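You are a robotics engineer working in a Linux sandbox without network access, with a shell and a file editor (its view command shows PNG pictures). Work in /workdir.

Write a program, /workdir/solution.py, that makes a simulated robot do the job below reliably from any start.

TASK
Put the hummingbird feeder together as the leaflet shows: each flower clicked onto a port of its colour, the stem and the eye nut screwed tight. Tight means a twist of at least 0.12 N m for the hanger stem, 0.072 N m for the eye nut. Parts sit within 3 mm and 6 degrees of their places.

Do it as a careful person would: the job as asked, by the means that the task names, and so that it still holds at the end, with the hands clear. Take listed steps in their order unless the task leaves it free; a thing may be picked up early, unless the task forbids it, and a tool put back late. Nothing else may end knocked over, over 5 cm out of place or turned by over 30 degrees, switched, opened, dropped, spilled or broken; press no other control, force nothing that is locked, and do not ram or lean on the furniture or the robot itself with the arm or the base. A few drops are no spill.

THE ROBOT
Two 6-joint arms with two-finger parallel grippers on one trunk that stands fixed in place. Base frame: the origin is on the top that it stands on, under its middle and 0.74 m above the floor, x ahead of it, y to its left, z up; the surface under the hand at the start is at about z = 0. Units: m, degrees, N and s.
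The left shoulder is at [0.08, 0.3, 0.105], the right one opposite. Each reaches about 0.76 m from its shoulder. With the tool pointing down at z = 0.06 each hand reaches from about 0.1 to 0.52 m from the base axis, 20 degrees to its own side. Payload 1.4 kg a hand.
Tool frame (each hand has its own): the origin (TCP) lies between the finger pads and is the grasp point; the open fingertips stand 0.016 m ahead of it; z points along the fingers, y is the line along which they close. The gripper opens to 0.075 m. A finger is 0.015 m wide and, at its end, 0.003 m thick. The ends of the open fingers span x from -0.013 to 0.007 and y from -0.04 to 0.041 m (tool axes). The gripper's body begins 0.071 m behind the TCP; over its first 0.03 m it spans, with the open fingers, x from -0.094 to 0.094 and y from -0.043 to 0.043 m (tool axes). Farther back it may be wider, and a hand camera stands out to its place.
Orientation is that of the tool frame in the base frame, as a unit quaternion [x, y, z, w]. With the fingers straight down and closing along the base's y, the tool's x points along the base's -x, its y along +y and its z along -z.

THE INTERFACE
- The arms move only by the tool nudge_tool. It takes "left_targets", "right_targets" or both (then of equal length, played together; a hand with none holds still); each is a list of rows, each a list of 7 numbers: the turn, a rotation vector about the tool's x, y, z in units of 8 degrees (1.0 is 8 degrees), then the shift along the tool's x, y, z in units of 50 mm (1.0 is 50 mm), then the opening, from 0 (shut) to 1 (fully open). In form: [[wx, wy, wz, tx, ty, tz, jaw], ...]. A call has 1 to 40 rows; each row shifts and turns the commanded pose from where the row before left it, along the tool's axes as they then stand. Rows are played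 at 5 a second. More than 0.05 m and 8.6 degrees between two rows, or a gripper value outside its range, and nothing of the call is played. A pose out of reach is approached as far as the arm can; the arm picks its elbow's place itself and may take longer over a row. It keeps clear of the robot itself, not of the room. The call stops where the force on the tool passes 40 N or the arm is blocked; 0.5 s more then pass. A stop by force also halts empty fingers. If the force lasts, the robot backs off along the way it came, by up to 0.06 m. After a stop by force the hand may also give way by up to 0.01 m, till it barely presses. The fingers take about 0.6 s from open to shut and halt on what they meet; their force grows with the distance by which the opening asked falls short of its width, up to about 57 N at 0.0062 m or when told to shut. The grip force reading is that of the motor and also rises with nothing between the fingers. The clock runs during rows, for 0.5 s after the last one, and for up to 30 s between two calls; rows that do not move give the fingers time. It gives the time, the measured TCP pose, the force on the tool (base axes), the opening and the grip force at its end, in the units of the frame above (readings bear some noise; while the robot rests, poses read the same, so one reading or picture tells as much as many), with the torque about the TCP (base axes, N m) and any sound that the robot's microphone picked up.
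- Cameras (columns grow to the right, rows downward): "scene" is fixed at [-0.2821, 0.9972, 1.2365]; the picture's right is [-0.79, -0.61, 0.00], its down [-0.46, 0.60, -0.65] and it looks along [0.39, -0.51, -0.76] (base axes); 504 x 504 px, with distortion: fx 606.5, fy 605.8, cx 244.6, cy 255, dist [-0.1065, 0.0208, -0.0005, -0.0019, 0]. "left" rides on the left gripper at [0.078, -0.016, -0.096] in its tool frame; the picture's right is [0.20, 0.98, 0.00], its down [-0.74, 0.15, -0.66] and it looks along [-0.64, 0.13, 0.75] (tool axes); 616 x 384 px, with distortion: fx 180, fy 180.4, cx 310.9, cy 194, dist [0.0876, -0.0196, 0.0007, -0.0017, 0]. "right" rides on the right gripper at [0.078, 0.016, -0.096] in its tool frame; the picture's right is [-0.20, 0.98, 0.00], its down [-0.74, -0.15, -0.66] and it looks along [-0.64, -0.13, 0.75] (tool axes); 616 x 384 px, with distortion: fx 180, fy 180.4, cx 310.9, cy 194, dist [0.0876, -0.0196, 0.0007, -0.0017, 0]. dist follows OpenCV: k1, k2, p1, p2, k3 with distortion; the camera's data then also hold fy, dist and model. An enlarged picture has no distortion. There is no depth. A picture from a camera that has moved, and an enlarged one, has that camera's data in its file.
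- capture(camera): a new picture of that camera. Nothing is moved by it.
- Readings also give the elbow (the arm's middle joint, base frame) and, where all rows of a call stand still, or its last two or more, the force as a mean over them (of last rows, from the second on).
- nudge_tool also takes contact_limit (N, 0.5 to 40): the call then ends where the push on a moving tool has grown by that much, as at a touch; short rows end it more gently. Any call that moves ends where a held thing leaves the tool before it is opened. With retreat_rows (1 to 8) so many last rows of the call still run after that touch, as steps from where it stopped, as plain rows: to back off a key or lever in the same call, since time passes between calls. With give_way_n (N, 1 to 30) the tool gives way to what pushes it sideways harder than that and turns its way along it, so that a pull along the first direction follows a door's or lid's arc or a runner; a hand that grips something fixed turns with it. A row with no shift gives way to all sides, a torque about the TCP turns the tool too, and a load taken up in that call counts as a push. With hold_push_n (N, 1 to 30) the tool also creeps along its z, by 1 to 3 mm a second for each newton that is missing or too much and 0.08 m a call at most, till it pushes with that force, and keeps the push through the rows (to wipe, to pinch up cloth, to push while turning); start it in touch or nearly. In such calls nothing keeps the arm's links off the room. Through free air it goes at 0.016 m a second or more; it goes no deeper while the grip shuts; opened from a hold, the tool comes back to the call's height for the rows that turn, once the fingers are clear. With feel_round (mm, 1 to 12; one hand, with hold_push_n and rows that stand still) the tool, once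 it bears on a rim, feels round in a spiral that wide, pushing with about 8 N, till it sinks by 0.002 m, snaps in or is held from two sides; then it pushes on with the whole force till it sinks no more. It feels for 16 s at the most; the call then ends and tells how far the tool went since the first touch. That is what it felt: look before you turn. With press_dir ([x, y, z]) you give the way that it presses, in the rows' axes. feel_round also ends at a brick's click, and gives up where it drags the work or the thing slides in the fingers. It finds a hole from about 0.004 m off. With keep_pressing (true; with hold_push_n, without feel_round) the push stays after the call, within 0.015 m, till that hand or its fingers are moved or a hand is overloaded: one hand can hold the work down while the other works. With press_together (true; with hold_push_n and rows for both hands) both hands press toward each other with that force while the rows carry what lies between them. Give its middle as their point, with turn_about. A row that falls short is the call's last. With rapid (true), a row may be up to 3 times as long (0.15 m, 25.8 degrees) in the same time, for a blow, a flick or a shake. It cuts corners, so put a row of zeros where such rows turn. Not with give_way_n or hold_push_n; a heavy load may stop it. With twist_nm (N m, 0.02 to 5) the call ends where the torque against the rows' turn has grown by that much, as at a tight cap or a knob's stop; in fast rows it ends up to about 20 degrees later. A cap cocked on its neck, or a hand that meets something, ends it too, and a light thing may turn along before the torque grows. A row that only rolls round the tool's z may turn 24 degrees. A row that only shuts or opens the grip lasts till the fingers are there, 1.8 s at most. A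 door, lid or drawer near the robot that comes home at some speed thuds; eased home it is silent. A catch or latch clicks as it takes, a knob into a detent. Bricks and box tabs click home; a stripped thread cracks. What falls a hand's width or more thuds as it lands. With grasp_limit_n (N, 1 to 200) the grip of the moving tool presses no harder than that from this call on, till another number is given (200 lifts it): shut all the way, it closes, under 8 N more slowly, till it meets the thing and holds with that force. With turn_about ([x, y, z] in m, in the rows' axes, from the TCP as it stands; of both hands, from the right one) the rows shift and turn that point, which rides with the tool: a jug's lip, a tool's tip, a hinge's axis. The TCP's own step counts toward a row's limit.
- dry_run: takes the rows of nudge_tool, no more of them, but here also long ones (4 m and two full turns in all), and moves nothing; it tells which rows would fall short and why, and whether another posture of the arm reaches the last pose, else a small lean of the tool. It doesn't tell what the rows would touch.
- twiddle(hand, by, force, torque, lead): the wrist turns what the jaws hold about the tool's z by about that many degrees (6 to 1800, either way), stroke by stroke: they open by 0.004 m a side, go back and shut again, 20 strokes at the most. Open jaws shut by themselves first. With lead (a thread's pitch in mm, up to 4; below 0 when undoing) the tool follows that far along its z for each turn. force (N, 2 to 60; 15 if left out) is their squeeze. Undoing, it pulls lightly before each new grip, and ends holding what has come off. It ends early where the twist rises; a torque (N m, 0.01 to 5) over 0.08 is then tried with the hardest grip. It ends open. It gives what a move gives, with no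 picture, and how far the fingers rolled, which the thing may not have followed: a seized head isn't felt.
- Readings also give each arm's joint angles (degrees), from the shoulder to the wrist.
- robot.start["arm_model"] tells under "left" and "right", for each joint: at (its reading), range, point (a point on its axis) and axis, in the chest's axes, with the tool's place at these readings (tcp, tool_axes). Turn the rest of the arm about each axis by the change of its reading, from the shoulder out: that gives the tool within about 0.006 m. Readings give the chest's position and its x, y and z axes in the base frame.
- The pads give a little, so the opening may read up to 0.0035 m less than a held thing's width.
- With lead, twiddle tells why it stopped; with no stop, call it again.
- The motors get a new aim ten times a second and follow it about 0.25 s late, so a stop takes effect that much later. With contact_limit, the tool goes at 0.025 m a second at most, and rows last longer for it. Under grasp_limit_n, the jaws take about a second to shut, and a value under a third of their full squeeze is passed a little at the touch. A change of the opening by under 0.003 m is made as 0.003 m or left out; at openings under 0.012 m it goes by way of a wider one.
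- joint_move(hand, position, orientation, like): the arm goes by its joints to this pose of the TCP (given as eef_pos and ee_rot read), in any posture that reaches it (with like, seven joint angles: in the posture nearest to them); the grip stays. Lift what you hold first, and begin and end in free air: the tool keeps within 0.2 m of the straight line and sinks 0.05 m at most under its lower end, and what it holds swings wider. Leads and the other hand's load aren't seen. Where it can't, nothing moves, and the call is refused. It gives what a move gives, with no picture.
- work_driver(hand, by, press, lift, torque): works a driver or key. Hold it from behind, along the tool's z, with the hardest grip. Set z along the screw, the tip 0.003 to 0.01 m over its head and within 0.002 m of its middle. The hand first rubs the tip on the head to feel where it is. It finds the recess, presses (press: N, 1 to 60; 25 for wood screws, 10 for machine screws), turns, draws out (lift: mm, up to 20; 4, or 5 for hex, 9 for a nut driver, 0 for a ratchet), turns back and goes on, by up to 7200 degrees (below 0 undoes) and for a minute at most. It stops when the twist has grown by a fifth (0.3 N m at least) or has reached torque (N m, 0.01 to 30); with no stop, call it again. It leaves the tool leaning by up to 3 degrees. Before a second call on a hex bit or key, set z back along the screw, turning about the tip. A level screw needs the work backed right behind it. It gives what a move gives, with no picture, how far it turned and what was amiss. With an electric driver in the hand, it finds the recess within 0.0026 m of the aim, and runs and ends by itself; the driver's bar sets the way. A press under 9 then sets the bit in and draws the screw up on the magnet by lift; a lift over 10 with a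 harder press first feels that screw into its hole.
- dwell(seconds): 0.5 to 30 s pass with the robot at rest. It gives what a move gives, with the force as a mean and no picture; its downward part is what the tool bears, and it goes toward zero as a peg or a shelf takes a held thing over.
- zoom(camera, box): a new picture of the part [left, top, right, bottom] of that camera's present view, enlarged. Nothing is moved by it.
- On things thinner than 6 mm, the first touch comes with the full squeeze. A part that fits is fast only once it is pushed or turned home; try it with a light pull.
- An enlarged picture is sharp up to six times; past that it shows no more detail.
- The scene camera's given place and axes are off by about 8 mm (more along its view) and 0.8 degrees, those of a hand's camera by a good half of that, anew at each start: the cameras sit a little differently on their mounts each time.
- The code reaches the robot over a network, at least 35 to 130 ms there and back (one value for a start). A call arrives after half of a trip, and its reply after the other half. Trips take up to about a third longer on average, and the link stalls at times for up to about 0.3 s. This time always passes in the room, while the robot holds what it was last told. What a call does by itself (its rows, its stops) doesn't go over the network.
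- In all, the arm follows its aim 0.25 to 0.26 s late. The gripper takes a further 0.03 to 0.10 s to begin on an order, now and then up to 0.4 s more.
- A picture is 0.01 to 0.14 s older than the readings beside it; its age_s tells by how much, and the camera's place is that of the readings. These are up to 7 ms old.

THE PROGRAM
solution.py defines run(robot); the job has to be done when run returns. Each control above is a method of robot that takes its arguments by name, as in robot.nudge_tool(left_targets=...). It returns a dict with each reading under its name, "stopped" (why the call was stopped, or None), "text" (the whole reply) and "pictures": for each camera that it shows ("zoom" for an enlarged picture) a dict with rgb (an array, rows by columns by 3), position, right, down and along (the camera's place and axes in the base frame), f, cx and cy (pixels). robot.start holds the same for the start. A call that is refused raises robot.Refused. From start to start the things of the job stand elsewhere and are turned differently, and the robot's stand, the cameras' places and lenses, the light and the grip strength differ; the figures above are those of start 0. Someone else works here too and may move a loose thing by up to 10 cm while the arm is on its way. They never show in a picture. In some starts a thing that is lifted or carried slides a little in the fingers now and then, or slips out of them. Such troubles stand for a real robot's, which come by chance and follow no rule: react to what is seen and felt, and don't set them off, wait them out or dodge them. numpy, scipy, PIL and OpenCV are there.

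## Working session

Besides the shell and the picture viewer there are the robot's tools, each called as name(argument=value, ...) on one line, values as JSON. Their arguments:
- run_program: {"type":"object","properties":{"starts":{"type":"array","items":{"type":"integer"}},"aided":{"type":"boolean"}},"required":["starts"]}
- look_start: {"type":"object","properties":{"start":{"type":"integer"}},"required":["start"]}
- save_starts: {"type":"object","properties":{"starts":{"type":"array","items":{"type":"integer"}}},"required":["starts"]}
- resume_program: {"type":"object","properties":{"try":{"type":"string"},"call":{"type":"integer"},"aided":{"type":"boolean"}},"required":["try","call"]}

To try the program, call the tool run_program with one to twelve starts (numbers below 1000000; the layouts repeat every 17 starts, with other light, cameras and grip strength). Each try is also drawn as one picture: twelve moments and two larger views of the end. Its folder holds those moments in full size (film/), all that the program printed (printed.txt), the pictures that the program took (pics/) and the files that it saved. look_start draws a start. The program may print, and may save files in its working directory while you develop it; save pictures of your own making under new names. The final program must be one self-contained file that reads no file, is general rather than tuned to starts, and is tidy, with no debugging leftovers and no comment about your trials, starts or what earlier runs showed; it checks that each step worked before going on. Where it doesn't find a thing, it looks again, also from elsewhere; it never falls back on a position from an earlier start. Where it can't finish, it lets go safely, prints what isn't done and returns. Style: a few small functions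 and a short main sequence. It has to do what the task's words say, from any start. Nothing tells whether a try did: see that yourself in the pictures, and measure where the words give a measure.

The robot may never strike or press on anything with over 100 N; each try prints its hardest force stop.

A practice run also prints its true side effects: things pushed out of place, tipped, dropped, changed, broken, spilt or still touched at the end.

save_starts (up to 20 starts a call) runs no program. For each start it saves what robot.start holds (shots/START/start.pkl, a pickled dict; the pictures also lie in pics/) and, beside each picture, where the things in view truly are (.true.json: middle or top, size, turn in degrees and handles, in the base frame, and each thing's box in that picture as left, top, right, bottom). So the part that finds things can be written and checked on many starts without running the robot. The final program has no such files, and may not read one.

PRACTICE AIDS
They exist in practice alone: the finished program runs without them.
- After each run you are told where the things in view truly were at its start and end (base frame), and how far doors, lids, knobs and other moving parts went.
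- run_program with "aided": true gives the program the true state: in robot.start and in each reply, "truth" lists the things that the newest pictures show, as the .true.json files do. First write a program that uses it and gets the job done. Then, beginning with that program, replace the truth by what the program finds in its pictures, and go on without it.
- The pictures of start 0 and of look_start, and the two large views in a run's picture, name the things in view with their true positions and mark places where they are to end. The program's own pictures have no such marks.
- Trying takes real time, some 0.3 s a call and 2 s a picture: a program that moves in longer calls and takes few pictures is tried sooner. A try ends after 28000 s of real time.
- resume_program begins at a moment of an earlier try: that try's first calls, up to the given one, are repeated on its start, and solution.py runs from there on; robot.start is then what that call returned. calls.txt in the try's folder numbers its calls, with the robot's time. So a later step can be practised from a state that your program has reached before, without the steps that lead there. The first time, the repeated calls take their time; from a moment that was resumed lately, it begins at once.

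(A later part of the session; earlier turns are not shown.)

```bash
cd /workdir/dev; cat p4_motion.py p5_scene.py
```

```text
# -------------------------------------------------------------------- motion

FULL_OPENING = 0.075
STIFFNESS = np.array([80, 85, 80, 10, 10, 10])  # N m per radian


def friction(q):
    """How far each joint trails its aim; the shoulder's share grows with its load."""
    return np.array([0.34, max(0.55, 0.85 + np.sin(q[1])), 0.86, 0.74, 0.62, 0.62]) * DEG


def yielding(hand, q, force):
    """How far the joints give when the tool pushes with a force."""
    T = forward(hand, q)
    return pose_error(forward(hand, q + np.eye(6) * 1e-5), T)[:, :3] @ force / 1e-5 / STIFFNESS


class Failed(Exception):
    """A step did not work out."""


class Arm:
    """One arm: its readings, corrected by its calibration, and its moves by postures."""

    def __init__(self, robot, hand):
        self.robot, self.hand, self.errors = robot, hand, USUAL_ERRORS
        self.read(robot.start)
        self.aim, self.way, self.load, self.opening = self.q, np.zeros(6), np.zeros(6), FULL_OPENING
        self.held, self.grip, self.held_width = None, None, 0.0  # the part in the fingers, its pose in the tool's frame and its width

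    def read(self, reply):
        self.reply, self.width = reply, reply[self.hand + "_width"]
        axes = Rotation.from_quat(reply[self.hand + "_ee_rot"]).as_matrix()
        self.q = inverse(self.hand, pose(reply[self.hand + "_eef_pos"], axes), stretch=1)

    def tool(self, q=None):
        return true_tool(self.hand, self.errors, self.q if q is None else q)

    def camera(self, q=None):
        return self.tool(q) @ camera_mount(self.hand, self.errors)

    def joints(self, T):
        return inverse(self.hand, inv(true_stand(self.hand, self.errors)) @ T) - self.errors[:6]

    def rows(self, postures, pushes):
        """Rows that lead each joint by as much as it trails, and by as much as it gives under a downward push."""
        rest, rows = self.q, []
        for q, push in zip(postures, np.broadcast_to(pushes, len(postures))):
            moving, load = (abs(q - rest) > 0.1 * DEG) | ((q - rest) * self.way > 0.01 * DEG), yielding(self.hand, q, -UP * push)
            self.way, rest = np.where(moving, np.sign(q - rest), self.way), np.where(moving, q, rest)
            aim, self.load = np.where(moving, q + friction(q) * self.way, self.aim - self.load) + load, load
            step, self.aim = inv(forward(self.hand, self.aim)) @ forward(self.hand, aim), aim
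            rows.append(np.r_[turn_vector(step[:3, :3]) / (8 * DEG), step[:3, 3] / 0.05, self.opening / FULL_OPENING].tolist())
        return rows

    def photo(self, points=None, margin=0.0):
        """A picture of the whole view, or one enlarged to show the points with a margin round them."""
        centre = half = np.array([308.0, 192.0])
        if points is not None:
            P = apply(inv(self.camera()), np.vstack([points + offset for offset in np.r_[np.eye(3), -np.eye(3)] * margin]))
            pixels = np.clip(centre + 190 * P[:, :2] / np.maximum(P[:, 2:], 0.01), 0, 2 * centre)
            half = half * np.clip((np.ptp(pixels, axis=0) / 2 / half).max(), 1 / 5, 1)
            centre = np.clip((pixels.min(0) + pixels.max(0)) / 2, half, 2 * centre - half)
        data = self.robot.zoom(camera=self.hand, box=np.r_[centre - half, centre + half].tolist())["pictures"]["zoom"]
        picture = Picture(data, self.camera(), self.hand, self.q)
        picture.hide(hand_shape(self.width), self.tool())
        return picture


def play(moves, touching=False, push=0.0, **options):
    """Run postures, given as lists of one length by arm, and note where the arms got to."""
    robot = next(iter(moves)).robot
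    reply = robot.nudge_tool(**{arm.hand + "_targets": arm.rows(postures, push) for arm, postures in moves.items()}, **options)
    cut_short = bool(reply["stopped"]) or "out of reach" in reply["text"]
    for arm in moves:
        before = arm.q
        arm.read(reply)
        if cut_short or not touching:
            slid = cut_short | ((arm.q - before) * arm.way > 0.15 * DEG)
            lag = friction(arm.q)
            arm.aim, arm.load = arm.q + np.where(slid, lag * arm.way, np.clip(arm.aim - arm.q, -lag, lag)), np.zeros(6)
        if arm.held and arm.opening == 0 and arm.width < 0.4 * arm.held_width:
            part, arm.held = arm.held, None
            part.pose, part.lost = pose(arm.tool()[:3, 3] * (1, 1, 0)), True
            raise Failed("the %s slipped out of the fingers" % part.kind.name)
    return reply


def paced(hand, corners, speed):
    """Postures at one row's distance along straight lines between joint postures, slowing toward the end."""
    path = np.vstack([np.linspace(a, b, 12) for a, b in zip(corners, corners[1:])])
    T = forward(hand, path)
    steps = pose_error(T[1:], T[:-1])
    rows = np.maximum(np.linalg.norm(steps[:, :3], axis=1) / 0.05, np.linalg.norm(steps[:, 3:], axis=1) / (11 * DEG)) / speed
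    run = np.r_[0, np.cumsum(rows + 1e-9)]
    left = np.r_[0, 0.15, 0.5, np.arange(1.1, run[-1], 1)]
    return np.array([np.interp(run[-1] - left[left < run[-1]][::-1], run, joint) for joint in path.T]).T


def sweep(routes, speed=1.0, touching=False):
    """Move arms together through their routes' postures."""
    paths = {arm: paced(arm.hand, [arm.q, *route], speed) for arm, route in routes.items()}
    n = max(map(len, paths.values())) + 1
    for first in range(0, n, 40):
        rows = np.arange(first, min(first + 40, n))
        reply = play({arm: path[np.minimum(rows, len(path) - 1)] for arm, path in paths.items()}, touching, rapid=True)
        if reply["stopped"]:
            break
    return reply


def between(A, B, n):
    """n poses on the straight way from A to B."""
    return [nudged(A, pose_error(B, A) * k / n) for k in range(1, n + 1)]


def slide(arm, T, speed=0.3, touching=False):
    """Move the tool along a straight line."""
    route = [arm.joints(P) for P in between(arm.tool(), T, 4)]
    if joint_margin(route) < -2.5:
        raise Failed("out of the %s arm's reach" % arm.hand)
    return sweep({arm: route}, speed, touching)


def creep(arm, T, point, touching=False):
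    """Bring a point of the tool's frame to its place for the pose T with no joint turning back, since that is never exact."""
    weights, now = np.array([1, 1, 1, 0.02, 0.02, 0.005]), arm.tool() @ pose(point)
    slopes = pose_error(arm.tool(arm.q + np.diag(arm.way) * 1e-4) @ pose(point), now) / 1e-4
    steps = nnls((slopes * weights).T, pose_error(T @ pose(point), now) * weights)[0]
    return sweep({arm: [arm.q + steps * arm.way]}, 0.15, touching)


def press(arm, start, end):
    """Change the downward push of a resting tool, in N."""
    pushes = np.r_[np.linspace(start, end, 2 + int(abs(end - start) / 4)), end]
    return play({arm: [arm.q] * len(pushes)}, True, pushes, rapid=True)


def set_jaws(arm, opening, **options):
    arm.opening = min(opening, FULL_OPENING)
    return play({arm: [arm.q]}, True, **options)


# ----------------------------------------------------------------- clearance


def hand_spheres(hand, opening):
    """Spheres (x, y, z, radius) in the tool's frame that enclose the hand; the two fingertips come first."""
    y = opening / 2 / MM
    finger = [(0, y + 2, 11, 5), (-3, y + 4, -4, 10), (-8, y + 8, -25, 15), (-10, y + 12, -52, 19), (-40, y + 12, -54, 19),
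              (-75, y + 10, -66, 16), (-44, 30, -82, 33)]
    body = [(-44, 0, -120, 35), (-44, 0, -170, 55), (40, -8 * SIDE[hand], -110, 13), (85, -17 * SIDE[hand], -104, 22)]
    return np.array([(a, side * b, c, r) for a, b, c, r in finger for side in (1, -1)] + body) * MM


def arm_spheres(arm, q, opening, carried=()):
    """Centres and radii of spheres round the hand, what it carries and the forearm, for a stack of postures."""
    _, elbow, knuckle, wrist, _ = skeleton(arm.hand, q)
    spheres = np.vstack([hand_spheres(arm.hand, opening), *carried])
    links = [elbow + (knuckle - elbow) * share for share in np.linspace(0, 1, 5)] + [wrist]
    return np.hstack([apply(arm.tool(q), spheres[:, :3]), np.stack(links, 1)]), np.r_[spheres[:, 3], [0.045] * len(links)]


def part_spheres(kind, grip):
    rims = [circle(radius, z, n=6 + int(radius / 5)) for radius, *ends in kind.body for z in ends]
    return [np.insert(apply(grip, rim), 3, 0, axis=1) for rim in rims]


def gap_to_rod(points, a, b, radius):
    share = np.clip(((points - a) * (b - a)).sum(-1) / ((b - a) ** 2).sum(-1), 0, 1)
    return np.linalg.norm(points - a - share[..., None] * (b - a), axis=-1) - radius


def clearance(scene, arm, q, opening, carried=(), ignore=(), other_posture=None):
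    """For each posture, the least gap to the things, the robot itself and, but for the fingers' ends, the table."""
    q = np.atleast_2d(q)
    points, radii = arm_spheres(arm, q, opening, carried)
    shoulder, elbow = (joint[:, None] for joint in skeleton(arm.hand, q)[:2])
    gaps = [gap_to_rod(points, np.zeros(3), np.array([-0.17, 0, 0.56]), 0.06), points[..., 2] + 0.02 * (radii < 0.012)]
    own = np.minimum(gap_to_rod(points, arm_base(arm.hand), shoulder, 0.06), gap_to_rod(points, shoulder, elbow, 0.045))
    gaps.append(np.where(np.arange(len(radii)) < len(radii) - 6, own, 1))
    other = scene.other(arm)
    other_posture = other.q if other_posture is None else other_posture
    centres, sizes = arm_spheres(other, other_posture[None], other.opening)
    gaps.append((np.linalg.norm(points[:, :, None] - centres[0, 6:], axis=-1) - sizes[6:]).min(-1) - 0.02)
    other_shoulder, other_elbow = skeleton(other.hand, other_posture)[:2]
    gaps += [gap_to_rod(points, arm_base(other.hand), other_shoulder, 0.07), gap_to_rod(points, other_shoulder, other_elbow, 0.06)]
    x, y, z = np.moveaxis(apply(inv(scene.leaflet), points), -1, 0)
    gaps.append(np.max([z * np.sin(LEAFLET_SLOPE) - x * np.cos(LEAFLET_SLOPE), abs(y) - 0.215, z - 0.27, x - 0.2], axis=0))
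    for part in scene.parts:
        if part not in ignore and part is not arm.held:
            x, y, z = np.moveaxis(points - part.pose[:3, 3], -1, 0)
            for radius, bottom, top in np.array(part.kind.body) * MM:
                gaps.append(np.hypot(np.maximum(np.hypot(x, y) - radius, 0), np.maximum(np.maximum(bottom - z, z - top), 0)))
    return (np.min(gaps, axis=0) - radii).min(1)


def travel(scene, arm, goal, speed=1.0):
    """Go to a posture by the shortest of many routes that keeps well clear of everything."""
    carried = part_spheres(arm.held.kind, arm.grip) if arm.held else ()
    ends = clearance(scene, arm, [arm.q, goal], arm.opening, carried)

    def shortfall(route):
        path = paced(arm.hand, [arm.q, *route], 0.4)
        tips = arm.tool(path)[:, :3, 3]
        wanted = np.min([ends[k] - 0.002 + 0.25 * np.linalg.norm(tips - arm.tool(q)[:3, 3], axis=1) for k, q in enumerate((arm.q, goal))], axis=0)
        return (np.minimum(wanted, 0.025) - clearance(scene, arm, path, arm.opening, carried)).max(initial=0)

    random, routes = np.random.default_rng(0), [[goal]]
    for size in np.linspace(0.03, 1, 150):
        rise = size * (np.array([0, -25, -12, 10, 0, 0]) + random.normal(size=(2, 6)) * (12, 15, 15, 20, 8, 30)) * DEG
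        share = np.sort(random.random(2) * 2 - 0.5).clip(0, 1)[:, None]
        routes.append([*np.clip(arm.q + (goal - arm.q) * share + rise, JOINT_LOW, JOINT_HIGH), goal])
    best = np.inf, None
    for route in routes:
        best = min(best, (shortfall(route), route), key=first)
        if best[0] <= 0:
            break
    if best[0] > 0.015:
        raise Failed("no free way for the %s arm" % arm.hand)
    return sweep({arm: best[1]}, speed)


def parked(arm):
    return np.array([45 * SIDE[arm.hand], -10, 8, -10, 0, 0]) * DEG


def park(scene, arm):
    if abs(arm.q - parked(arm)).max() > 5 * DEG:
        travel(scene, arm, parked(arm))


def awkwardness(scene, arm, T, opening, rise=0.04, carried=(), ignore=()):
    """How badly a tool pose, and the way down to it, suit an arm; infinite where they cannot be had."""
    q = np.array([arm.joints(lifted(T, height)) for height in (0, rise)])
    margin, lean = joint_margin(q), slant(-T[:3, 2]) / DEG
    if margin < 0 or lean > 88:
        return np.inf
    gap = clearance(scene, arm, q, opening, carried, ignore, parked(scene.other(arm))).min()
    return np.inf if gap < -0.002 else (max(0, 0.02 - gap) * 250 + max(0, 6 - margin) / 4 + lean / 15
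                                        + (q[0, 5] / (70 * DEG)) ** 2 + max(0, -15 - q[0, 2] / DEG) / 8)


# --------------------------------------------------------------------- scene


class Part:
    def __init__(self, kind, T):
        self.kind, self.pose, self.lost = kind, T, False
        self.source = T  # where it was last picked up

    @property
    def place(self):
        return self.pose[:3, 3]

    @property
    def radius(self):
        return max(self.kind.body)[0] * MM

    def corners(self):
        return apply(self.pose, np.vstack(pieces_of(self.kind.shape)))


def apart(a, b):
    return np.linalg.norm(np.asarray(a)[:2] - np.asarray(b)[:2])


def look_out(azimuth, roll=0):
    """A posture high over the table with the tool pointing down."""
    return np.array([azimuth, 0, 0, -6, 0, roll]) * DEG


class Scene:
    """The two arms and what they have seen."""

    def __init__(self, robot):
        self.parts, self.leaflet, self.feeder = [], None, None
        self.filled = []  # the numbers of the ports that bear a flower
        self.left, self.right = self.arms = Arm(robot, "left"), Arm(robot, "right")

    def other(self, arm):
        return self.right if arm is self.left else self.left

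    def of(self, kind):
        return [part for part in self.parts if part.kind is kind]

    def calibrate(self, groups, tips, pictures):
        errors, places = calibrate(groups, tips)
        for arm in self.arms:
            arm.errors = errors[arm.hand]
            for picture in pictures:
                if picture.hand == arm.hand:
                    picture.camera = arm.camera(picture.q)
        return places

    def room(self, places, among):
        """How far places on the table lie from the robot's feet, the leaflet and the given parts."""
        x, y, _ = np.transpose(apply(inv(self.leaflet), places))
        places = np.asarray(places)[..., :2]
        gaps = [np.maximum(-0.005 - x, abs(y) - 0.215), np.linalg.norm(places, axis=-1) - 0.06,
                (abs(abs(places) - (0.06, 0.3)) - (0.04, 0.105)).max(-1)]
        return np.min(gaps + [np.linalg.norm(places - part.place[:2], axis=-1) - part.radius for part in among], axis=0)

    def has_room_for(self, kind, place, among):
        """Whether a part could lie there."""
        return self.room(place, []) > 0 and all(apart(place, part.place) > 0.85 * (part.radius + max(kind.body)[0] * MM) for part in among)


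def gather(scene, pictures, kinds, known=(), spread=ON_TABLE):
    """The parts of the given kinds that the pictures show best, each with its sightings."""
    found = {}
    for kind, wanted in itertools.groupby(kinds):
        count, candidates = len(list(wanted)), []
        places = [place for place in patches(pictures, kind, (0.3, 0), (0.45, 0.88), 30) if scene.has_room_for(kind, place, [*known, *found])]
        for place in places[:count + 3]:
            views = sorted((p for p in pictures if p.inside(p.pixels(place))), key=lambda p: apart(p.camera[:3, 3], place))
            seen = [(score, T, sighting(picture, T, covariance)) for picture in views[:9]
                    for T, covariance, score in detect(picture, kind, place, 4 * spread[2], 1, spread)]
            if sum(entry[0] - 0.6 for entry in seen) > 0.25:
                candidates.append(sorted(seen, key=lambda entry: -entry[0]))
        for seen in sorted(candidates, key=lambda seen: -sum(entry[0] - 0.6 for entry in seen))[:count]:
            T = seen[0][1]
            found[Part(kind, pose(T[:3, 3] * (1, 1, 0), rot(2, heading(T[:, 0]))))] = [entry[2] for entry in seen]
    return found


def look_round(scene, azimuths, pictures, tips):
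    rolls = [-90, 0, 90]
    for pair in azimuths:
        for roll in rolls:
            sweep({arm: [look_out(azimuth, roll)] for arm, azimuth in zip(scene.arms, pair)}, 1.2)
            for arm in scene.arms:
                pictures.append(arm.photo())
                if roll == 0:
                    tips[arm.hand].append(arm.photo(apply(arm.tool(), FINGERTIPS), 0.012))
        rolls.reverse()


def survey(scene):
    """Look over the table with both hands, calibrate the arms on what they see, and note where everything lies."""
    sweep({arm: [arm.q + np.array([0, -9, -3, 2, 0, 0]) * DEG, look_out(arm.q[0] / DEG), look_out(0)] for arm in scene.arms})
    pictures, tips = [], {"left": [], "right": []}
    for azimuths in ([(-55, -55), (0, 0), (55, 55)], [(100, 28), (28, -28), (-28, -100)]):
        look_round(scene, azimuths, pictures, tips)
        rays = {hand: fingertip_rays(tips[hand]) for hand in tips}
        scene.leaflet = find_leaflet(pictures)
        scene.calibrate(gather(scene, pictures, LARGE, spread=ROUGHLY).values(), rays, pictures)
        scene.leaflet = find_leaflet(pictures)
        found = gather(scene, pictures, KIT)
        for part, place in zip(found, scene.calibrate(found.values(), rays, pictures)):
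            part.pose[:2, 3] = place
        scene.parts = list(found)
        if len(found) == len(KIT):
            scene.feeder = scene.of(BASIN)[0]
            return
    raise Failed("not all parts were found")


def search(scene, part):
    """Find a part again: look from several sides at where it was, then farther and farther away."""
    others = [other for other in scene.parts if other is not part and not other.lost]
    grid = np.mgrid[0.08:0.6:0.16, -0.72:0.8:0.16, :1].reshape(3, -1).T
    spots = [part.place * (1, 1, 0)] * 3 + sorted(grid, key=lambda spot: apart(spot, part.place))
    top = max(top for _, _, top in part.kind.body) * MM
    for k, spot in enumerate(spots):
        views = []
        for arm, yaw, lean, distance in itertools.product(scene.arms, range(-90, 91, 30), (0, 16, 32, 48), (0.15, 0.11, 0.07)):
            R = tool_axes(bearing(arm.hand, spot) + yaw * DEG, lean * DEG)
            T = pose(spot + UP * top - distance * R[:, 2], R)
            views.append((awkwardness(scene, arm, T, FULL_OPENING, 0) + abs(yaw - (0, 60, -60)[k % 3]) / 15 - 50 * distance, arm, T))
        cost, arm, T = min(views, key=first)
        if cost == np.inf:
            continue
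        park(scene, scene.other(arm))
        arm.opening = FULL_OPENING
        travel(scene, arm, arm.joints(T))
        for T, _, _ in sorted(detect(arm.photo(), part.kind, spot, 0.14, 5), key=lambda entry: -entry[2]):
            if scene.has_room_for(part.kind, T[:3, 3], others):
                part.pose, part.lost = pose(T[:3, 3], rot(2, heading(T[:, 0]))), False
                return
    raise Failed("the %s cannot be found" % part.kind.name)
```

```bash
cd /workdir/dev; cat p6_pick.py
```

```text
# ------------------------------------------------------------------- picking


class Hold(NamedTuple):
    width: float  # mm between the fingers
    floor: float  # mm: height of the fingers' ends in the part's frame
    reach: float  # mm along the fingers, from the TCP, at which they pinch
    force: float = 200


HOLDS = {"perch ring": Hold(6, -1, 13), "cover": Hold(26, 8, 9), "basin": Hold(6, 68, 8), "yellow flower": Hold(26.5, 2, 12),
         "white flower": Hold(26.5, 2, 12), "sealing ring": Hold(24, 1, 13, 10), "hanger stem": Hold(22, 61, 8),
         "rain guard": Hold(24, 19.5, 12), "ant moat": Hold(56, 10, 8, 25), "eye nut": Hold(26, 2.5, 6)}
FINGER_ENDS = np.array([[5, 0, 16], [-4, 0, 16], [-12, 0, 3]]) * MM
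GAP = 0.014  # by which the open fingers clear a part


def pinch(hold, yaw, lean, at=(0, 0)):
    """The tool's pose in a part's frame for a hold on the vertical through at."""
    R = tool_axes(yaw, lean)
    tip = R @ [0.001, 0, hold.reach * MM]
    return pose([at[0] - tip[0], at[1] - tip[1], hold.floor * MM - (FINGER_ENDS @ R[2]).min()], R)


def grasps(kind):
    """The ways to take a part."""
    leans = (0, 8, 16, 24, 32, -8)
    if kind is RING:
        spots = [(a + side, rot(2, a * DEG)[:2, 0] * 0.101) for a in np.add.outer(np.arange(0, 360, 60), (20, 40)).ravel() for side in (90, -90)]
    elif kind is NUT:
        spots, leans = [(a, (-0.006, 0)) for a in (0, 180)], leans + (-16, -24)
    else:
        spots = [(a, (0, 0)) for a in (range(18, 360, 36) if kind.period == 72 else range(0, 360, 20))]
    return [pinch(HOLDS[kind.name], yaw * DEG, lean * DEG, at) for yaw, at in spots for lean in leans]


def opening_for(kind):
    return min(HOLDS[kind.name].width * MM + GAP, FULL_OPENING)


def best_seat(scene, arm, part, grip, seats, rise):
    """Cost and pose of the seat at which the arm best sets down a part that it holds."""
    costs = [awkwardness(scene, arm, seat @ inv(grip), opening_for(part.kind), rise, ignore=[part, scene.feeder]) for seat in seats]
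    return min(costs, default=np.inf), seats[np.argmin(costs)]


def turned(seat, step=20):
    return [seat @ pose(R=rot(2, a * DEG)) for a in range(0, 360, step)]


def plan_pick(scene, part, T, seats, rise):
    """Cost, arm and grasp that suit both a part lying at T and one of its seats."""
    options = [(awkwardness(scene, arm, T @ grasp, opening_for(part.kind), ignore=[part]), arm, grasp) for arm in scene.arms for grasp in grasps(part.kind)]
    best = np.inf, None, None
    for cost, arm, grasp in sorted(options, key=first):
        if cost < best[0]:
            best = min(best, (cost + best_seat(scene, arm, part, inv(grasp), seats, rise)[0], arm, grasp), key=first)
    return best


def upright(T):
    return pose(T[:3, 3], rot(2, heading(T[:, 0])))


def nearest_turn(T, reference):
    """T turned about its z to where it is turned least from the reference."""
    return T @ pose(R=rot(2, heading((inv(T) @ reference)[:, 0])))


def look_at(arm, part, doubt=0.008, picture=None):
    """Correct a part's pose from a close picture; False if it is not there."""
    picture = picture or arm.photo(part.corners(), doubt)
    guess, spread = upright(part.pose), (doubt, doubt, doubt / 3, 0.008, 0.008, 0.3)
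    T, _, score = match(picture, part.kind, guess, spread, doubt) if doubt > 0.005 else fit(picture, part.kind.shape, guess, spread, doubt)
    if score > 0.55:
        part.pose = T if part.kind.period else nearest_turn(T, guess)
    return score > 0.55


def make_sure_of(arm, part, doubt=0.008, picture=None):
    part.lost = not look_at(arm, part, doubt, picture)
    if part.lost:
        raise Failed("the %s is not where it was" % part.kind.name)


def look_at_held(arm, picture=None):
    """Correct the pose of the held part in the tool's frame, and hide it in the picture; gives the score of the fit."""
    part = arm.held
    part.pose = arm.tool() @ arm.grip
    picture = picture or arm.photo(part.corners(), 0.005)
    spread = (0.003, 0.003, 0.0001, 0.003, 0.003, 0.1) if felt(part.kind) else (0.003, 0.003, 0.002, 0.03, 0.03, 0.1)
    part.pose, _, score = fit(picture, part.kind.shape, part.pose, spread, 0.004)
    arm.grip = inv(arm.tool()) @ part.pose
    picture.hide(pieces_of(part.kind.shape), part.pose)
    return score


def miss(arm, T):
    """By how much the fingertips lie off their place for the tool pose T."""
    return apply(arm.tool(), FINGERTIPS.mean(0)) - apply(T, FINGERTIPS.mean(0))


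def settle(arm, T, tolerance=0.0012, tries=3):
    for _ in range(tries):
        slide(arm, T)
        if np.linalg.norm(miss(arm, T)) < tolerance:
            break


def felt(kind):
    """Whether a part is so small that its height in the fingers is felt rather than seen."""
    return 0 < HOLDS[kind.name].floor < 3


def touch_table(arm, part, grasp):
    """Feel with the open fingers how high the table lies, and move the part along the line of sight to that height."""
    sight = part.place - arm.camera()[:3, 3]
    slide(arm, lifted(part.pose @ grasp, -0.008), 0.15, touching=True)
    part.pose[:3, 3] += sight / sight[2] * (apply(arm.tool(), FINGER_ENDS)[:, 2].min() - part.place[2])


def pick(scene, part, seats, rise):
    """Take a part so that it can be set on one of the seats; gives the arm that holds it."""
    hold, planned = HOLDS[part.kind.name], part.pose
    _, arm, grasp = plan_pick(scene, part, part.pose, seats, rise)
    if arm is None:
        raise Failed("no way to take the " + part.kind.name)
    park(scene, scene.other(arm))
    arm.opening = FULL_OPENING
    travel(scene, arm, arm.joints(lifted(part.pose @ grasp, 0.04)))
    make_sure_of(arm, part)
    if slant(part.pose[:3, 0], planned[:3, 0]) > 20 * DEG:
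        return pick(scene, part, seats, rise)
    arm.opening = opening_for(part.kind)
    slide(arm, lifted(upright(part.pose) @ grasp, 0.016))
    make_sure_of(arm, part, 0.004)
    part.pose = upright(part.pose)
    if felt(part.kind):
        touch_table(arm, part, grasp)
    settle(arm, part.pose @ grasp)
    set_jaws(arm, 0, grasp_limit_n=hold.force)
    if not -4.5 < arm.width / MM - hold.width < 3:
        let_go(arm, opening_for(part.kind), 0.04)
        raise Failed("the %s was not caught" % part.kind.name)
    arm.held, arm.grip, arm.held_width, part.source = part, inv(arm.tool()) @ part.pose, arm.width, part.pose
    slide(arm, lifted(arm.tool(), 0.01 if part is scene.feeder else 0.03))
    if part is not scene.feeder:
        look_at_held(arm)
    return arm


def let_go(arm, opening, rise):
    arm.held = None
    set_jaws(arm, opening)
    slide(arm, lifted(arm.tool(), rise))


def free_spot(scene, part, near):
    """A pose on the table, as near to a place as leaves room round the part."""
    spots = near[:2] + np.mgrid[-0.2:0.2:0.01, -0.2:0.2:0.01].reshape(2, -1).T
    spots = np.insert(spots, 2, 0, axis=1)
    room = scene.room(spots, [other for other in scene.parts if other is not part]) - part.radius
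    return pose(spots[np.argmin(np.linalg.norm(spots[:, :2] - near[:2], axis=1) + np.interp(room, (-0.1, 0.005, 0.01, 0.04), (9, 1, 0.1, 0)))])


def put_down(scene, arm, spots):
    part = arm.held
    rise = 0.01 if part is scene.feeder else 0.03
    cost, spot = best_seat(scene, arm, part, arm.grip, spots, 0.03)
    if cost == np.inf:
        raise Failed("no place for the " + part.kind.name)
    travel(scene, arm, arm.joints(lifted(spot, rise) @ inv(arm.grip)), 0.6)
    slide(arm, lifted(spot, -0.004) @ inv(arm.grip), 0.15, touching=True)
    part.pose = upright(arm.tool() @ arm.grip)
    part.pose[2, 3] = 0
    let_go(arm, opening_for(part.kind), 0.04)
    make_sure_of(arm, part)


def fetch(scene, part, seats, rise):
    """Pick a part for one of its seats; where it lies badly for that, first lay it down better."""
    if plan_pick(scene, part, part.pose, seats, rise)[1] is None:
        spots = [T for side in SIDE.values() for T in turned(free_spot(scene, part, np.array([0.36, 0.3 * side])), 30 if part.kind is NUT else 360)]
        costs = np.array([plan_pick(scene, part, T, seats, rise)[0] for T in spots])
        if costs.min() == np.inf:
            raise Failed("no way to bring the " + part.kind.name)
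        spots = [U for T, cost in zip(spots, costs) if cost < costs.min() + 2 for U in turned(T, part.kind.period or 20)]
        put_down(scene, pick(scene, part, spots, 0.03), spots)
    return pick(scene, part, seats, rise)
```

```bash
cd /workdir/dev; cat p7_mount.py p8_main.py h_dev.py xt.py xall.py build.py raw.py ov.py t18.py
```

```text
# ------------------------------------------------------------------ mounting


class Mount(NamedTuple):
    seat: float  # mm: the height in the feeder's frame at which the mouth of the part's hole ends up
    pin: float  # mm: the top of what the part goes over
    thread: float = 0  # mm of the way that are screwed
    mouth: np.ndarray = np.eye(4)  # the mouth's pose in the part's frame

    @property
    def entry(self):
        return (self.pin - self.seat) * MM

    @property
    def hover(self):
        """The height over the seat at which the part passes over the pin."""
        return self.entry + self.mouth[2, 3] + 0.013


MOUNTS = {"perch ring": Mount(30.3, 42.5), "cover": Mount(42, 84), "yellow flower": Mount(48, 56), "white flower": Mount(48, 56),
          "sealing ring": Mount(64, 84), "hanger stem": Mount(71.5, 84, 4.4), "rain guard": Mount(141.5, 192.5, mouth=pose(UP * 19 * MM)),
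          "ant moat": Mount(150.5, 192.5), "eye nut": Mount(176.5, 192.5, 4.4, NUT_LYING)}
SCREW_HOLDS = {"hanger stem": Hold(22, 63, 8), "eye nut": Hold(26, 5, 12)}
RUN_UP = np.array([1.2, 1.5, 2, -3, -1.5, 0]) * DEG  # the joints' last stretch toward a pin
TIGHT = 0.25  # N m as read, of which less than 0.1 is the wrist's friction


def mount_of(arm):
    return MOUNTS[arm.held.kind.name]


def mouth(arm):
    return arm.grip @ mount_of(arm).mouth


def offset(scene, arm, seat):
    """Where the held part's mouth is, seen from its seat."""
    return (inv(scene.feeder.pose @ seat) @ arm.tool() @ mouth(arm))[:3, 3]


def over(scene, arm, seat, height, aside=(0, 0)):
    """The tool pose that holds the part over its seat."""
    return nearest_turn(scene.feeder.pose @ seat @ pose([*aside, height]), arm.tool() @ mouth(arm)) @ inv(mouth(arm))


def photo_of_both(scene, arm, doubt):
    arm.held.pose = arm.tool() @ arm.grip
    picture = arm.photo(np.vstack([arm.held.corners(), scene.feeder.corners()]), doubt)
    look_at_held(arm, picture)
    return picture


def part_poses(scene, kind, seats):
    return [T @ inv(MOUNTS[kind.name].mouth) for seat in seats for T in turned(scene.feeder.pose @ seat)]


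def bring(scene, arm, seats):
    """Carry the held part to where the camera sees both it and the feeder; gives the seat that it is meant for."""
    part, way = arm.held, mount_of(arm)
    cost, T = best_seat(scene, arm, part, arm.grip, part_poses(scene, part.kind, seats), way.hover)
    if cost == np.inf:
        raise Failed("the %s does not reach the feeder" % part.kind.name)
    seat = min(seats, key=lambda seat: apart((scene.feeder.pose @ seat)[:3, 3], T[:3, 3]))
    above = lifted(T, way.hover) @ inv(arm.grip)
    aside = 1.4 * part.radius * (part.kind in (COVER, GUARD, MOAT))
    views = [pose(side * share * aside * unit(above[:3, 1] * (1, 1, 0))) @ above for share in (1, 0.5, 0) for side in (1, -1)]
    costs = [awkwardness(scene, arm, T, arm.width, 0, part_spheres(part.kind, arm.grip)) + k // 2 * 10 for k, T in enumerate(views)]
    travel(scene, arm, arm.joints(views[np.argmin(costs)]), 0.7)
    make_sure_of(arm, scene.feeder, 0.01, photo_of_both(scene, arm, 0.01))
    if aside:
        slide(arm, over(scene, arm, seat, way.hover - 0.003))
    return seat


def align(scene, arm, seat, aside):
    """Come to just over the pin, every joint turning one way only."""
    for _ in range(3):
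        for share in (1, 0.6, 0.3, 0.1, 0):
            T = arm.tool(arm.joints(over(scene, arm, seat, mount_of(arm).entry + 0.002, aside)) - share * RUN_UP)
            if share > 0.5:
                slide(arm, T)
            else:
                creep(arm, T, mouth(arm)[:3, 3])
            if share in (1, 0.3):
                look_at(arm, scene.feeder, 0.001 + 0.003 * share, photo_of_both(scene, arm, 0.004))
        if apart(offset(scene, arm, seat), aside) < 0.001:
            break


def click(arm):
    """Push harder and harder until the snap is heard."""
    pushes = (0, 10, 18, 24, 29)
    for start, end in zip(pushes, pushes[1:]):
        heard = "snap" in press(arm, start, end)["text"]
        if heard:
            break
    press(arm, end, 0)
    return heard


def set_on(scene, arm, seat):
    """Find the pin by light taps round the place where it is seen, and bring the held part down it."""
    way, clicks = mount_of(arm), arm.held.kind in (YELLOW, WHITE)
    for aside in np.vstack([(0, 0), (0, 0), around(1.6, 5), around(3, 7)]) * MM:
        align(scene, arm, seat, aside)
        creep(arm, over(scene, arm, seat, way.entry - 0.007, aside), mouth(arm)[:3, 3], touching=True)
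        if clicks:
            if click(arm):
                return
        elif offset(scene, arm, seat)[2] < way.entry - 0.0035:
            slide(arm, over(scene, arm, seat, way.thread * MM - 0.005, offset(scene, arm, seat)[:2]), 0.15, touching=True)
            if offset(scene, arm, seat)[2] < way.thread * MM + 0.003:
                return
        slide(arm, lifted(arm.tool(), way.entry + 0.008 - offset(scene, arm, seat)[2]))
    slide(arm, over(scene, arm, seat, way.hover))
    raise Failed("the %s does not go on" % arm.held.kind.name)


def grown(feeder, kind, T):
    """What the feeder looks like with a part of a kind at T."""
    way, shape = MOUNTS[kind.name], [(colour, moved(T, pieces)) for colour, pieces in kind.shape]
    points = np.vstack(pieces_of(shape)) / MM
    body = [(radius + apart(T[:3, 3], (0, 0)) / MM, bottom + T[2, 3] / MM, top + T[2, 3] / MM) for radius, bottom, top in kind.body]
    if kind is NUT:
        shape, body = [("", [lathe((13, way.seat), (13, way.seat + 45))])], [(13, way.seat, way.seat + 45)]
    elif kind in (COVER, SEAL, GUARD, MOAT):
        shape.append(("yellow", [lathe((2.8, points[:, 2].max()), (2.8, way.pin))]))
    if kind is RING:
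        return feeder._replace(shape=[feeder.shape[0], ("", shape[0][1]), feeder.shape[1]], body=feeder.body + body)
    if kind is COVER:
        return Kind(feeder.name, [shape[0], feeder.shape[1], *shape[1:]], feeder.body + body, ("red", 45, 0, 77, 50), 120)
    return feeder._replace(shape=feeder.shape + shape, body=feeder.body + body)


def mount(scene, kind):
    """Put a part of a kind onto the feeder."""
    feeder, way = scene.feeder, MOUNTS[kind.name]
    part = min(scene.of(kind), key=lambda part: apart(part.place, feeder.place))
    ports = [k for k, (colour, _) in enumerate(PORTS) if colour + " flower" == kind.name and k not in scene.filled]
    seats = [pose(np.r_[at, way.seat] * MM) for at in [PORTS[k][1] for k in ports] or [(0, 0)]]
    arm = fetch(scene, part, part_poses(scene, kind, seats), way.hover)
    seat = bring(scene, arm, seats)
    set_on(scene, arm, seat)
    T = nearest_turn(seat, inv(feeder.pose) @ arm.tool() @ mouth(arm)) @ inv(way.mouth)
    if kind is COVER:
        feeder.pose, T = feeder.pose @ pose(R=T[:3, :3]), seat
    feeder.kind = grown(feeder.kind, kind, T)
    scene.filled += [k for k, other in zip(ports, seats) if other is seat]
    scene.parts.remove(part)
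    let_go(arm, opening_for(kind), min(way.hover, 0.04))
    look_at(arm, feeder, 0.005)


def centre_feeder(scene):
    """Move the feeder to where both hands reach all of it."""
    spot = free_spot(scene, scene.feeder, np.array([0.24, 0.02]))
    if apart(scene.feeder.place, spot[:3, 3]) > 0.04:
        put_down(scene, pick(scene, scene.feeder, turned(spot), 0.03), turned(spot))


def widest_stroke(scene, axis, hold):
    """The arm and its grips on the axis, from first to last, that turn a screw farthest at a time."""
    options = []
    for arm, lean in itertools.product(scene.arms, (8, 16, 24, 32)):
        grips = [pinch(hold, bearing(arm.hand, axis[:3, 3]) + a * DEG, lean * DEG) for a in range(85, -86, -10)]
        grips = [grip for grip in grips if awkwardness(scene, arm, axis @ grip, 0.04, 0.008, ignore=[scene.feeder]) < np.inf]
        options.append((lean / 6 - len(grips), arm, grips))
    return min(options, key=first)[1:]


def twist(arm, postures):
    """Turn through the postures under a push that keeps the feeder from turning along; True once the screw is tight."""
    for chunk in np.array_split(postures, 3):
        torque = play({arm: [*chunk, chunk[-1]]}, True, 7, rapid=True)[arm.hand + "_torque"][2]
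        if torque > TIGHT:
            break
    press(arm, 7, 0)
    return torque > TIGHT


def screw(scene, kind):
    """Screw a part that sits on its thread tight, stroke by stroke."""
    feeder, hold, seat = scene.feeder, SCREW_HOLDS[kind.name], UP * MOUNTS[kind.name].seat * MM
    arm, grips = widest_stroke(scene, pose(apply(feeder.pose, seat)), hold)
    if len(grips) < 5:
        raise Failed("the %s is out of reach" % kind.name)
    park(scene, scene.other(arm))
    arm.opening = FULL_OPENING
    travel(scene, arm, arm.joints(pose(apply(feeder.pose, seat)) @ grips[0]), 0.7)
    make_sure_of(arm, feeder, 0.01)
    for _ in range(0, 7 * 360, 10 * len(grips)):
        postures = [arm.joints(pose(apply(feeder.pose, seat)) @ grip) for grip in grips]
        sweep({arm: postures[:1]}, 0.3)
        set_jaws(arm, 0, grasp_limit_n=200)
        caught = -4.5 < arm.width / MM - hold.width < 3
        tight = caught and twist(arm, postures)
        set_jaws(arm, FULL_OPENING if tight else hold.width * MM + GAP)
        if tight:
            return make_sure_of(arm, feeder, 0.01)
        if not caught:
            break
        sweep({arm: postures[::-1]})
        look_at(arm, feeder, 0.004)
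    raise Failed("the %s does not come tight" % kind.name)


# ---------------------------------------------------------------------- main


def persist(scene, step, *details):
    """Do a step; after a failure, free the hands, find what went astray and try again."""
    for _ in range(6):
        try:
            for arm in scene.arms:
                if arm.held:
                    spot = free_spot(scene, arm.held, arm.held.source[:3, 3])
                    put_down(scene, arm, turned(spot))
            for part in scene.parts:
                if part.lost:
                    search(scene, part)
            return step(scene, *details)
        except Failed as failure:
            trouble = failure
    raise trouble


STEPS = [(mount, RING), (mount, COVER), (centre_feeder,), *[(mount, YELLOW)] * 3, *[(mount, WHITE)] * 3, (mount, SEAL),
         (mount, STEM), (screw, STEM), (mount, GUARD), (mount, MOAT), (mount, NUT), (screw, NUT)]


# ===================================================================== dev hooks
import pickle, base64, zlib, traceback, time as _time
np.set_printoptions(precision=1, suppress=True, linewidth=200)
DEV = dict(calls=0, shots=[], log=[], t=0, quiet=True, names={})
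def say(*a): print('[%d %.0fs]' % (DEV['calls'], DEV['t']), *a)
def mm(v): return np.round(np.asarray(v) * 1e3, 1)
def show(e): return '%s %s' % (mm(e[:3]), np.round(e[3:] / DEG, 1))
def extra(r): return ' | '.join(l for l in r['text'].split('\n') if not l.startswith(('left_', 'right_', 'chest', 'time', 'left joints', 'right joints')))
class Proxy:
    def __init__(s, robot): s._r, s.start, s.Refused = robot, robot.start, robot.Refused
    def __getattr__(s, name):
        f = getattr(s._r, name)
        def call(**k):
            DEV['calls'] += 1; r = f(**k); DEV['t'] = r.get('time_s', DEV['t'])
            if name != 'zoom':
                DEV['log'].append(dict(n=DEV['calls'], name=name, args=k, r={a: b for a, b in r.items() if a != 'pictures'}, aims={a.hand: (a.aim, a.way) for a in DEV['scene'].arms}))
                if extra(r) or r['stopped']: say('  ~', name, r['stopped'], extra(r)[:330])
            return r
        return call
_photo = Arm.photo
def photo(s, *a, **k):
    p = _photo(s, *a, **k); p.n = DEV['calls']; p.fits = []; DEV['shots'].append(p); return p
Arm.photo = photo
_fit = fit
def fit(picture, shape, guess, spread, doubt=0.008):
    r = _fit(picture, shape, guess, spread, doubt)
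    if not DEV['quiet'] and hasattr(picture, 'fits'):
        name = next((k.name for k in list(globals().values()) if isinstance(k, Kind) and k.shape[0][1] is shape[0][1]), shape[0][0])
        picture.fits = [f for f in picture.fits if f[0] != name] + [(name, shape, r[0], r[2], guess, spread, doubt, r[1], np.packbits(picture.screen))]
    return r
def kinds(): return {k.name: k for k in list(globals().values()) if isinstance(k, Kind)}
def checkpoint(scene, tag, note=''):
    parts = scene.parts; K = kinds()
    ref = lambda p: None if p is None else parts.index(p)
    st = dict(leaflet=scene.leaflet, parts=[{**vars(p), 'kind': p.kind.name if K.get(p.kind.name) is p.kind else tuple(p.kind)} for p in parts], calls=DEV['calls'], feeder=ref(scene.feeder),
              extra={k: v for k, v in vars(scene).items() if k not in ('robot', 'parts', 'leaflet', 'left', 'right', 'arms', 'feeder')},
              arms=[{**{k: v for k, v in vars(a).items() if k not in ('robot', 'reply')}, 'held': ref(a.held)} for a in scene.arms])
    pickle.dump(st, open('ck_%s.pkl' % tag, 'wb')); say('CK', tag, note)
def restore(scene):
    st = pickle.load(open('/workdir/dev/state.pkl', 'rb')) if STATE == 'file' else pickle.loads(zlib.decompress(base64.b64decode(STATE)))
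    scene.leaflet = st['leaflet']; DEV['calls'] = st['calls']; vars(scene).update(st['extra'])
    for d in st['parts']:
        p = Part(None, None); vars(p).update(d); p.kind = kinds()[d['kind']] if isinstance(d['kind'], str) else Kind(*d['kind']); scene.parts.append(p)
    scene.feeder = scene.parts[st['feeder']] if 'feeder' in st else scene.of(BASIN)[0]
    for a, d in zip(scene.arms, st['arms']):
        vars(a).update(d); a.held = None if d['held'] is None else scene.parts[d['held']]
def dump():
    out = [dict(n=p.n, rgb=p.rgb.astype(np.uint8), f=p.f, cx=p.centre[0], cy=p.centre[1], camera=p.camera, hand=p.hand, q=p.q, fits=p.fits, screen=np.packbits(p.screen)) for p in DEV['shots']]
    pickle.dump(dict(shots=out, log=DEV['log'], errors={a.hand: a.errors for a in DEV['scene'].arms}), open('dev.pkl', 'wb'))
def dev_run(robot, body):
    scene = DEV['scene'] = Scene(Proxy(robot))
    try:
        if STATE: restore(scene)
        body(scene)
    except Exception:
        print(traceback.format_exc()[-900:])
    finally:
        dump()
def traced(name, after=None):
    f = globals()[name]
    def g(*a, **k):
        r = f(*a, **k)
        if after: after(r, *a, **k)
        return r
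    globals()[name] = g
def tipx(arm, T): return show(pose_error(arm.tool(), T))
def tipx(arm, T): return show(pose_error(arm.tool(), T))
V=1
traced('slide',lambda r,arm,T,*a,**k: V>2 and say('slide',mm(miss(arm,T)),'F',arm.reply[arm.hand+'_contact_force']))
traced('travel',lambda r,scene,arm,goal,*a,**k: V>1 and say('travel',arm.hand,np.round(goal/DEG),'lean %.0f'%(slant(-arm.tool()[:3,2])/DEG)))
traced('look_at',lambda r,arm,part,*a,**k: (V>1 or not r) and say('look',part.kind.name,r,mm(part.place),'tilt',mm(part.pose[:2,2])*.0573))
traced('look_at_held',lambda r,arm,*a,**k: (V>1 or r<.6) and say('held %.2f'%r,'width',mm(arm.width),mm(arm.grip[:3,3]),'tilt',mm((arm.tool()@mouth(arm))[:2,2])*.0573))
def rep(t,arm):
    if 'seat' not in DEV or not arm.held: return
    r=arm.reply; h=arm.hand; P=inv(DEV['scene'].feeder.pose@DEV['seat'])@arm.tool()@mouth(arm)
    say(t,mm(P[:3,3]),'tilt',mm(P[:2,2])*.0573,'F',r[h+'_contact_force'])
traced('bring',lambda r,scene,arm,*a: (DEV.update(seat=r), V>0 and say('bring',arm.hand,np.round(arm.q/DEG),'lean %.0f'%(slant(-arm.tool()[:3,2])/DEG),'w',mm(arm.width))))
traced('creep',lambda r,arm,T,p,touching=False: (V>1 or touching) and V>0 and rep('tap' if touching else 'creep',arm))
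traced('align',lambda r,scene,arm,seat,aside: V>0 and rep('aligned %s'%mm(aside),arm))
traced('set_on',lambda r,scene,arm,seat: V>0 and rep('seated',arm))
traced('click',lambda r,arm: V>0 and rep('click %s'%r,arm))
traced('twist',lambda r,arm,p: (V>1 or r) and say('twist',r,len(p),arm.reply[arm.hand+'_torque'][2],mm(arm.tool()[2,3])))
traced('search',lambda r,scene,part: say('FOUND',part.kind.name,mm(part.place)))
_Fi=Failed.__init__
def _fi(s,*a): _Fi(s,*a); say('FAILED:',*a)
Failed.__init__=_fi
def steps(scene,a=0,b=99):
    DEV['quiet']=False
    for k,st in enumerate(STEPS):
        if a<=k<b:
            persist(scene,*st); DEV.pop('seat',None); checkpoint(scene,str(k+1),st[0].__name__+' '+(st[1].name if st[1:] else ''))
def run(robot): dev_run(robot,body)
V=1
def body(scene):
    survey(scene); say('survey',len(scene.parts)); checkpoint(scene,'0')
    steps(scene)
import sys,glob,base64,zlib,pickle
# usage: build.py experiment.py [run start checkpoint]
src=''.join(open(f).read() for f in sorted(glob.glob('/workdir/dev/p[1-9]*.py')))
if len(sys.argv)>1:
    st=''
    if len(sys.argv)>2:
        d=glob.glob(f'/workdir/runs/{int(sys.argv[2]):03d}_*start{sys.argv[3]}*')[0]; raw=open(f'{d}/ck_{sys.argv[4]}.pkl','rb').read()
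        st=base64.b64encode(zlib.compress(raw)).decode(); print(d,'call',pickle.loads(raw)['calls'])
    src+=open('/workdir/dev/h_dev.py').read()+f'STATE={st!r}\n'+open('/workdir/dev/xt.py').read()+open(sys.argv[1]).read()
open('/workdir/solution.py','w').write(src); compile(src,'solution.py','exec')
from viz import *
import os
def files(d):
    calls=[int(l.split()[0]) for l in open(d+'/calls.txt') if 'zoom' in l]
    fs=sorted(glob.glob(d+'/pics/*_zoom.png'),key=lambda f:int(os.path.basename(f).split('_')[0]))
    return dict(zip(calls[-len(fs):],fs))
if __name__=='__main__':
    d=folder(sys.argv[1],sys.argv[2]); sel=[]; sc=.8; cols=3
    for a in sys.argv[3:]:
        if a[0]=='s': sc=float(a[1:])
        elif a[0]=='c': cols=int(a[1:])
        else: sel+=range(int(a.split('-')[0]),int(a.split('-')[-1])+1)
    F=files(d); sheet([(n,cv2.imread(F[n])[...,::-1]) for n in sel if n in F][:16],cols=cols,scale=sc)
from dv import *
# usage: ov.py run start [call numbers | a-b] : overlays of fits
def dev(n,s='*'): return pickle.load(open(glob.glob(f'/workdir/runs/{int(n):03d}_*start{s}')[0]+'/dev.pkl','rb'))
def pic_of(d):
    p=Picture(d,d['camera'],d['hand'],d['q']); p.n=d['n']; p.fits=d['fits']
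    if 'screen' in d: p.screen=np.unpackbits(d['screen']).reshape(p.dark.shape)
    return p
if __name__=='__main__':
    D=dev(sys.argv[1],sys.argv[2]); sel=set(); sc=.8; cols=3
    for a in sys.argv[3:]:
        if a[0]=='s': sc=float(a[1:])
        elif a[0]=='c': cols=int(a[1:])
        else: sel|=set(range(int(a.split('-')[0]),int(a.split('-')[-1])+1))
    out=[]
    for d in D['shots']:
        if d['n'] in sel or (not sel and d['fits']):
            p=pic_of(d); out.append(('%d %s '%(d['n'],d['hand'][0])+' '.join('%s %.2f'%(f[0][:6],f[3]) for f in d['fits']),draw(p,[(f[1],f[2],*f[8:9]) for f in d['fits']],sc)))
    sheet(out[:18],cols=cols)
# offline planning test on true layouts
from dv import *
NAME={'nectar basin':BASIN,'perch ring':RING,'feeder cover':COVER,'sealing ring':SEAL,'rain guard':GUARD,'ant moat':MOAT,'yellow feeding flower':YELLOW,'white feeding flower':WHITE,'hanger stem':STEM,'eye nut':NUT}
class Fake:
    def __init__(s,n): s.start=pickle.load(open(f'/workdir/shots/{n}/start.pkl','rb'))
def scene_of(s):
    sc=Scene(Fake(s))
    for a in sc.arms: a.errors=np.zeros(18); a.q=parked(a)
    for t in truth(s):
        if t['name'] in NAME:
            k=NAME[t['name']]; sc.parts.append(Part(k,pose([*t['centre'][:2],0],rot(2,(t['yaw']+(NUTYAW if k is NUT else 0))*DEG))))
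        if t['name']=='leaflet': sc.leaflet=pose([*t['centre'][:2],0],rot(2,(t['yaw']+90)*DEG))@pose([-.0965,0,0])
    sc.feeder=sc.of(BASIN)[0]; return sc
NUTYAW=0
if __name__=='__main__':
  for s in map(int,sys.argv[1:]):
    sc=scene_of(s); f=sc.feeder; out=[]; t0=time.time()
    for st in STEPS:
        if st[0] is centre_feeder:
            spot=free_spot(sc,f,np.array([.24,.02]))
            if apart(f.place,spot[:3,3])>.04:
                c,a,g=plan_pick(sc,f,f.pose,turned(spot),.03); out.append('move%s%.0f'%(np.round(spot[:2,3],2),c)); f.pose=spot
        elif st[0] is screw:
            a,g=widest_stroke(sc,pose(apply(f.pose,UP*MOUNTS[st[1].name].seat*MM)),SCREW_HOLDS[st[1].name]); out.append('<%s%d>'%(a.hand[0],len(g)))
        elif sc.of(st[1]):
            kind=st[1]; way=MOUNTS[kind.name]; part=min(sc.of(kind),key=lambda p:apart(p.place,f.place))
            ports=[k for k,(c,_) in enumerate(PORTS) if c+' flower'==kind.name and k not in sc.filled]
            seats=[pose(np.r_[at,way.seat]*MM) for at in [PORTS[k][1] for k in ports] or [(0,0)]]
            c,a,g=plan_pick(sc,part,part.pose,part_poses(sc,kind,seats),way.hover)
            out.append('%s:%s'%(kind.name.split()[-1][:2] if 'flower' not in kind.name else kind.name[0],'XX' if a is None else '%s%.0f/%.0f'%(a.hand[0],c,slant(-g[:3,2])/DEG)))
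            f.kind=grown(f.kind,kind,seats[0]@inv(way.mouth)); sc.filled+=ports[:1]; sc.parts.remove(part)
    print(s,'%.0fs'%(time.time()-t0),*out,flush=True)
```

```bash
cd /workdir; ls; ls runs | tail -20; ls runs/021_start10 | head -40; du -sh runs; df -h . | tail -1; ls dev
```

```text
dev
pics
runs
shots
solution.py
start0
008_start4
008_start6
008_start7
009_start12
010_start12
011_start12
012_start1
012_start4
012_start9
013_start12
014_start12
015_start12
016_start12
017_start12
018_start12
019_start12
020_start12
021_start10
021_start12
021_start9
calls.txt
ck_0.pkl
ck_1.pkl
ck_10.pkl
ck_11.pkl
ck_12.pkl
ck_2.pkl
ck_3.pkl
ck_4.pkl
ck_5.pkl
ck_6.pkl
ck_7.pkl
ck_8.pkl
ck_9.pkl
film
film.png
pics
printed.txt
solution.py
936M	runs
/dev/vda        252G  2.4G   79G   3% /
build.py
dv.py
e1.py
e2.py
e3.py
e4.py
explib.py
fit0.py
g1.py
g10.py
g11.py
g2.py
g3.py
g3b.py
g4.py
g5.py
g6.py
g7.py
g8.py
g9.py
h_dev.py
kfit.py
kin.py
lay.py
old_motion0.py
ov.py
p1_kin.py
p2_shapes.py
p3_vision.py
p3b_cal.py
p4_motion.py
p5_scene.py
p6_pick.py
p7_mount.py
p8_main.py
pics4.pkl
pnp4.pkl
pnp7_2.pkl
pnp7_5.pkl
pnp7_9.pkl
raw.py
t1.py
t10.py
t11.py
t12.py
t13.py
t14.py
t15.py
t16.py
t17.py
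t18.py
t2.py
t3.py
t4.py
t5.py
t6.py
t7.py
t8.py
t9.py
viz.py
x1.py
x2.py
x3.py
x4.py
x5.py
x6.py
x7.py
x8.py
xall.py
xt.py
```

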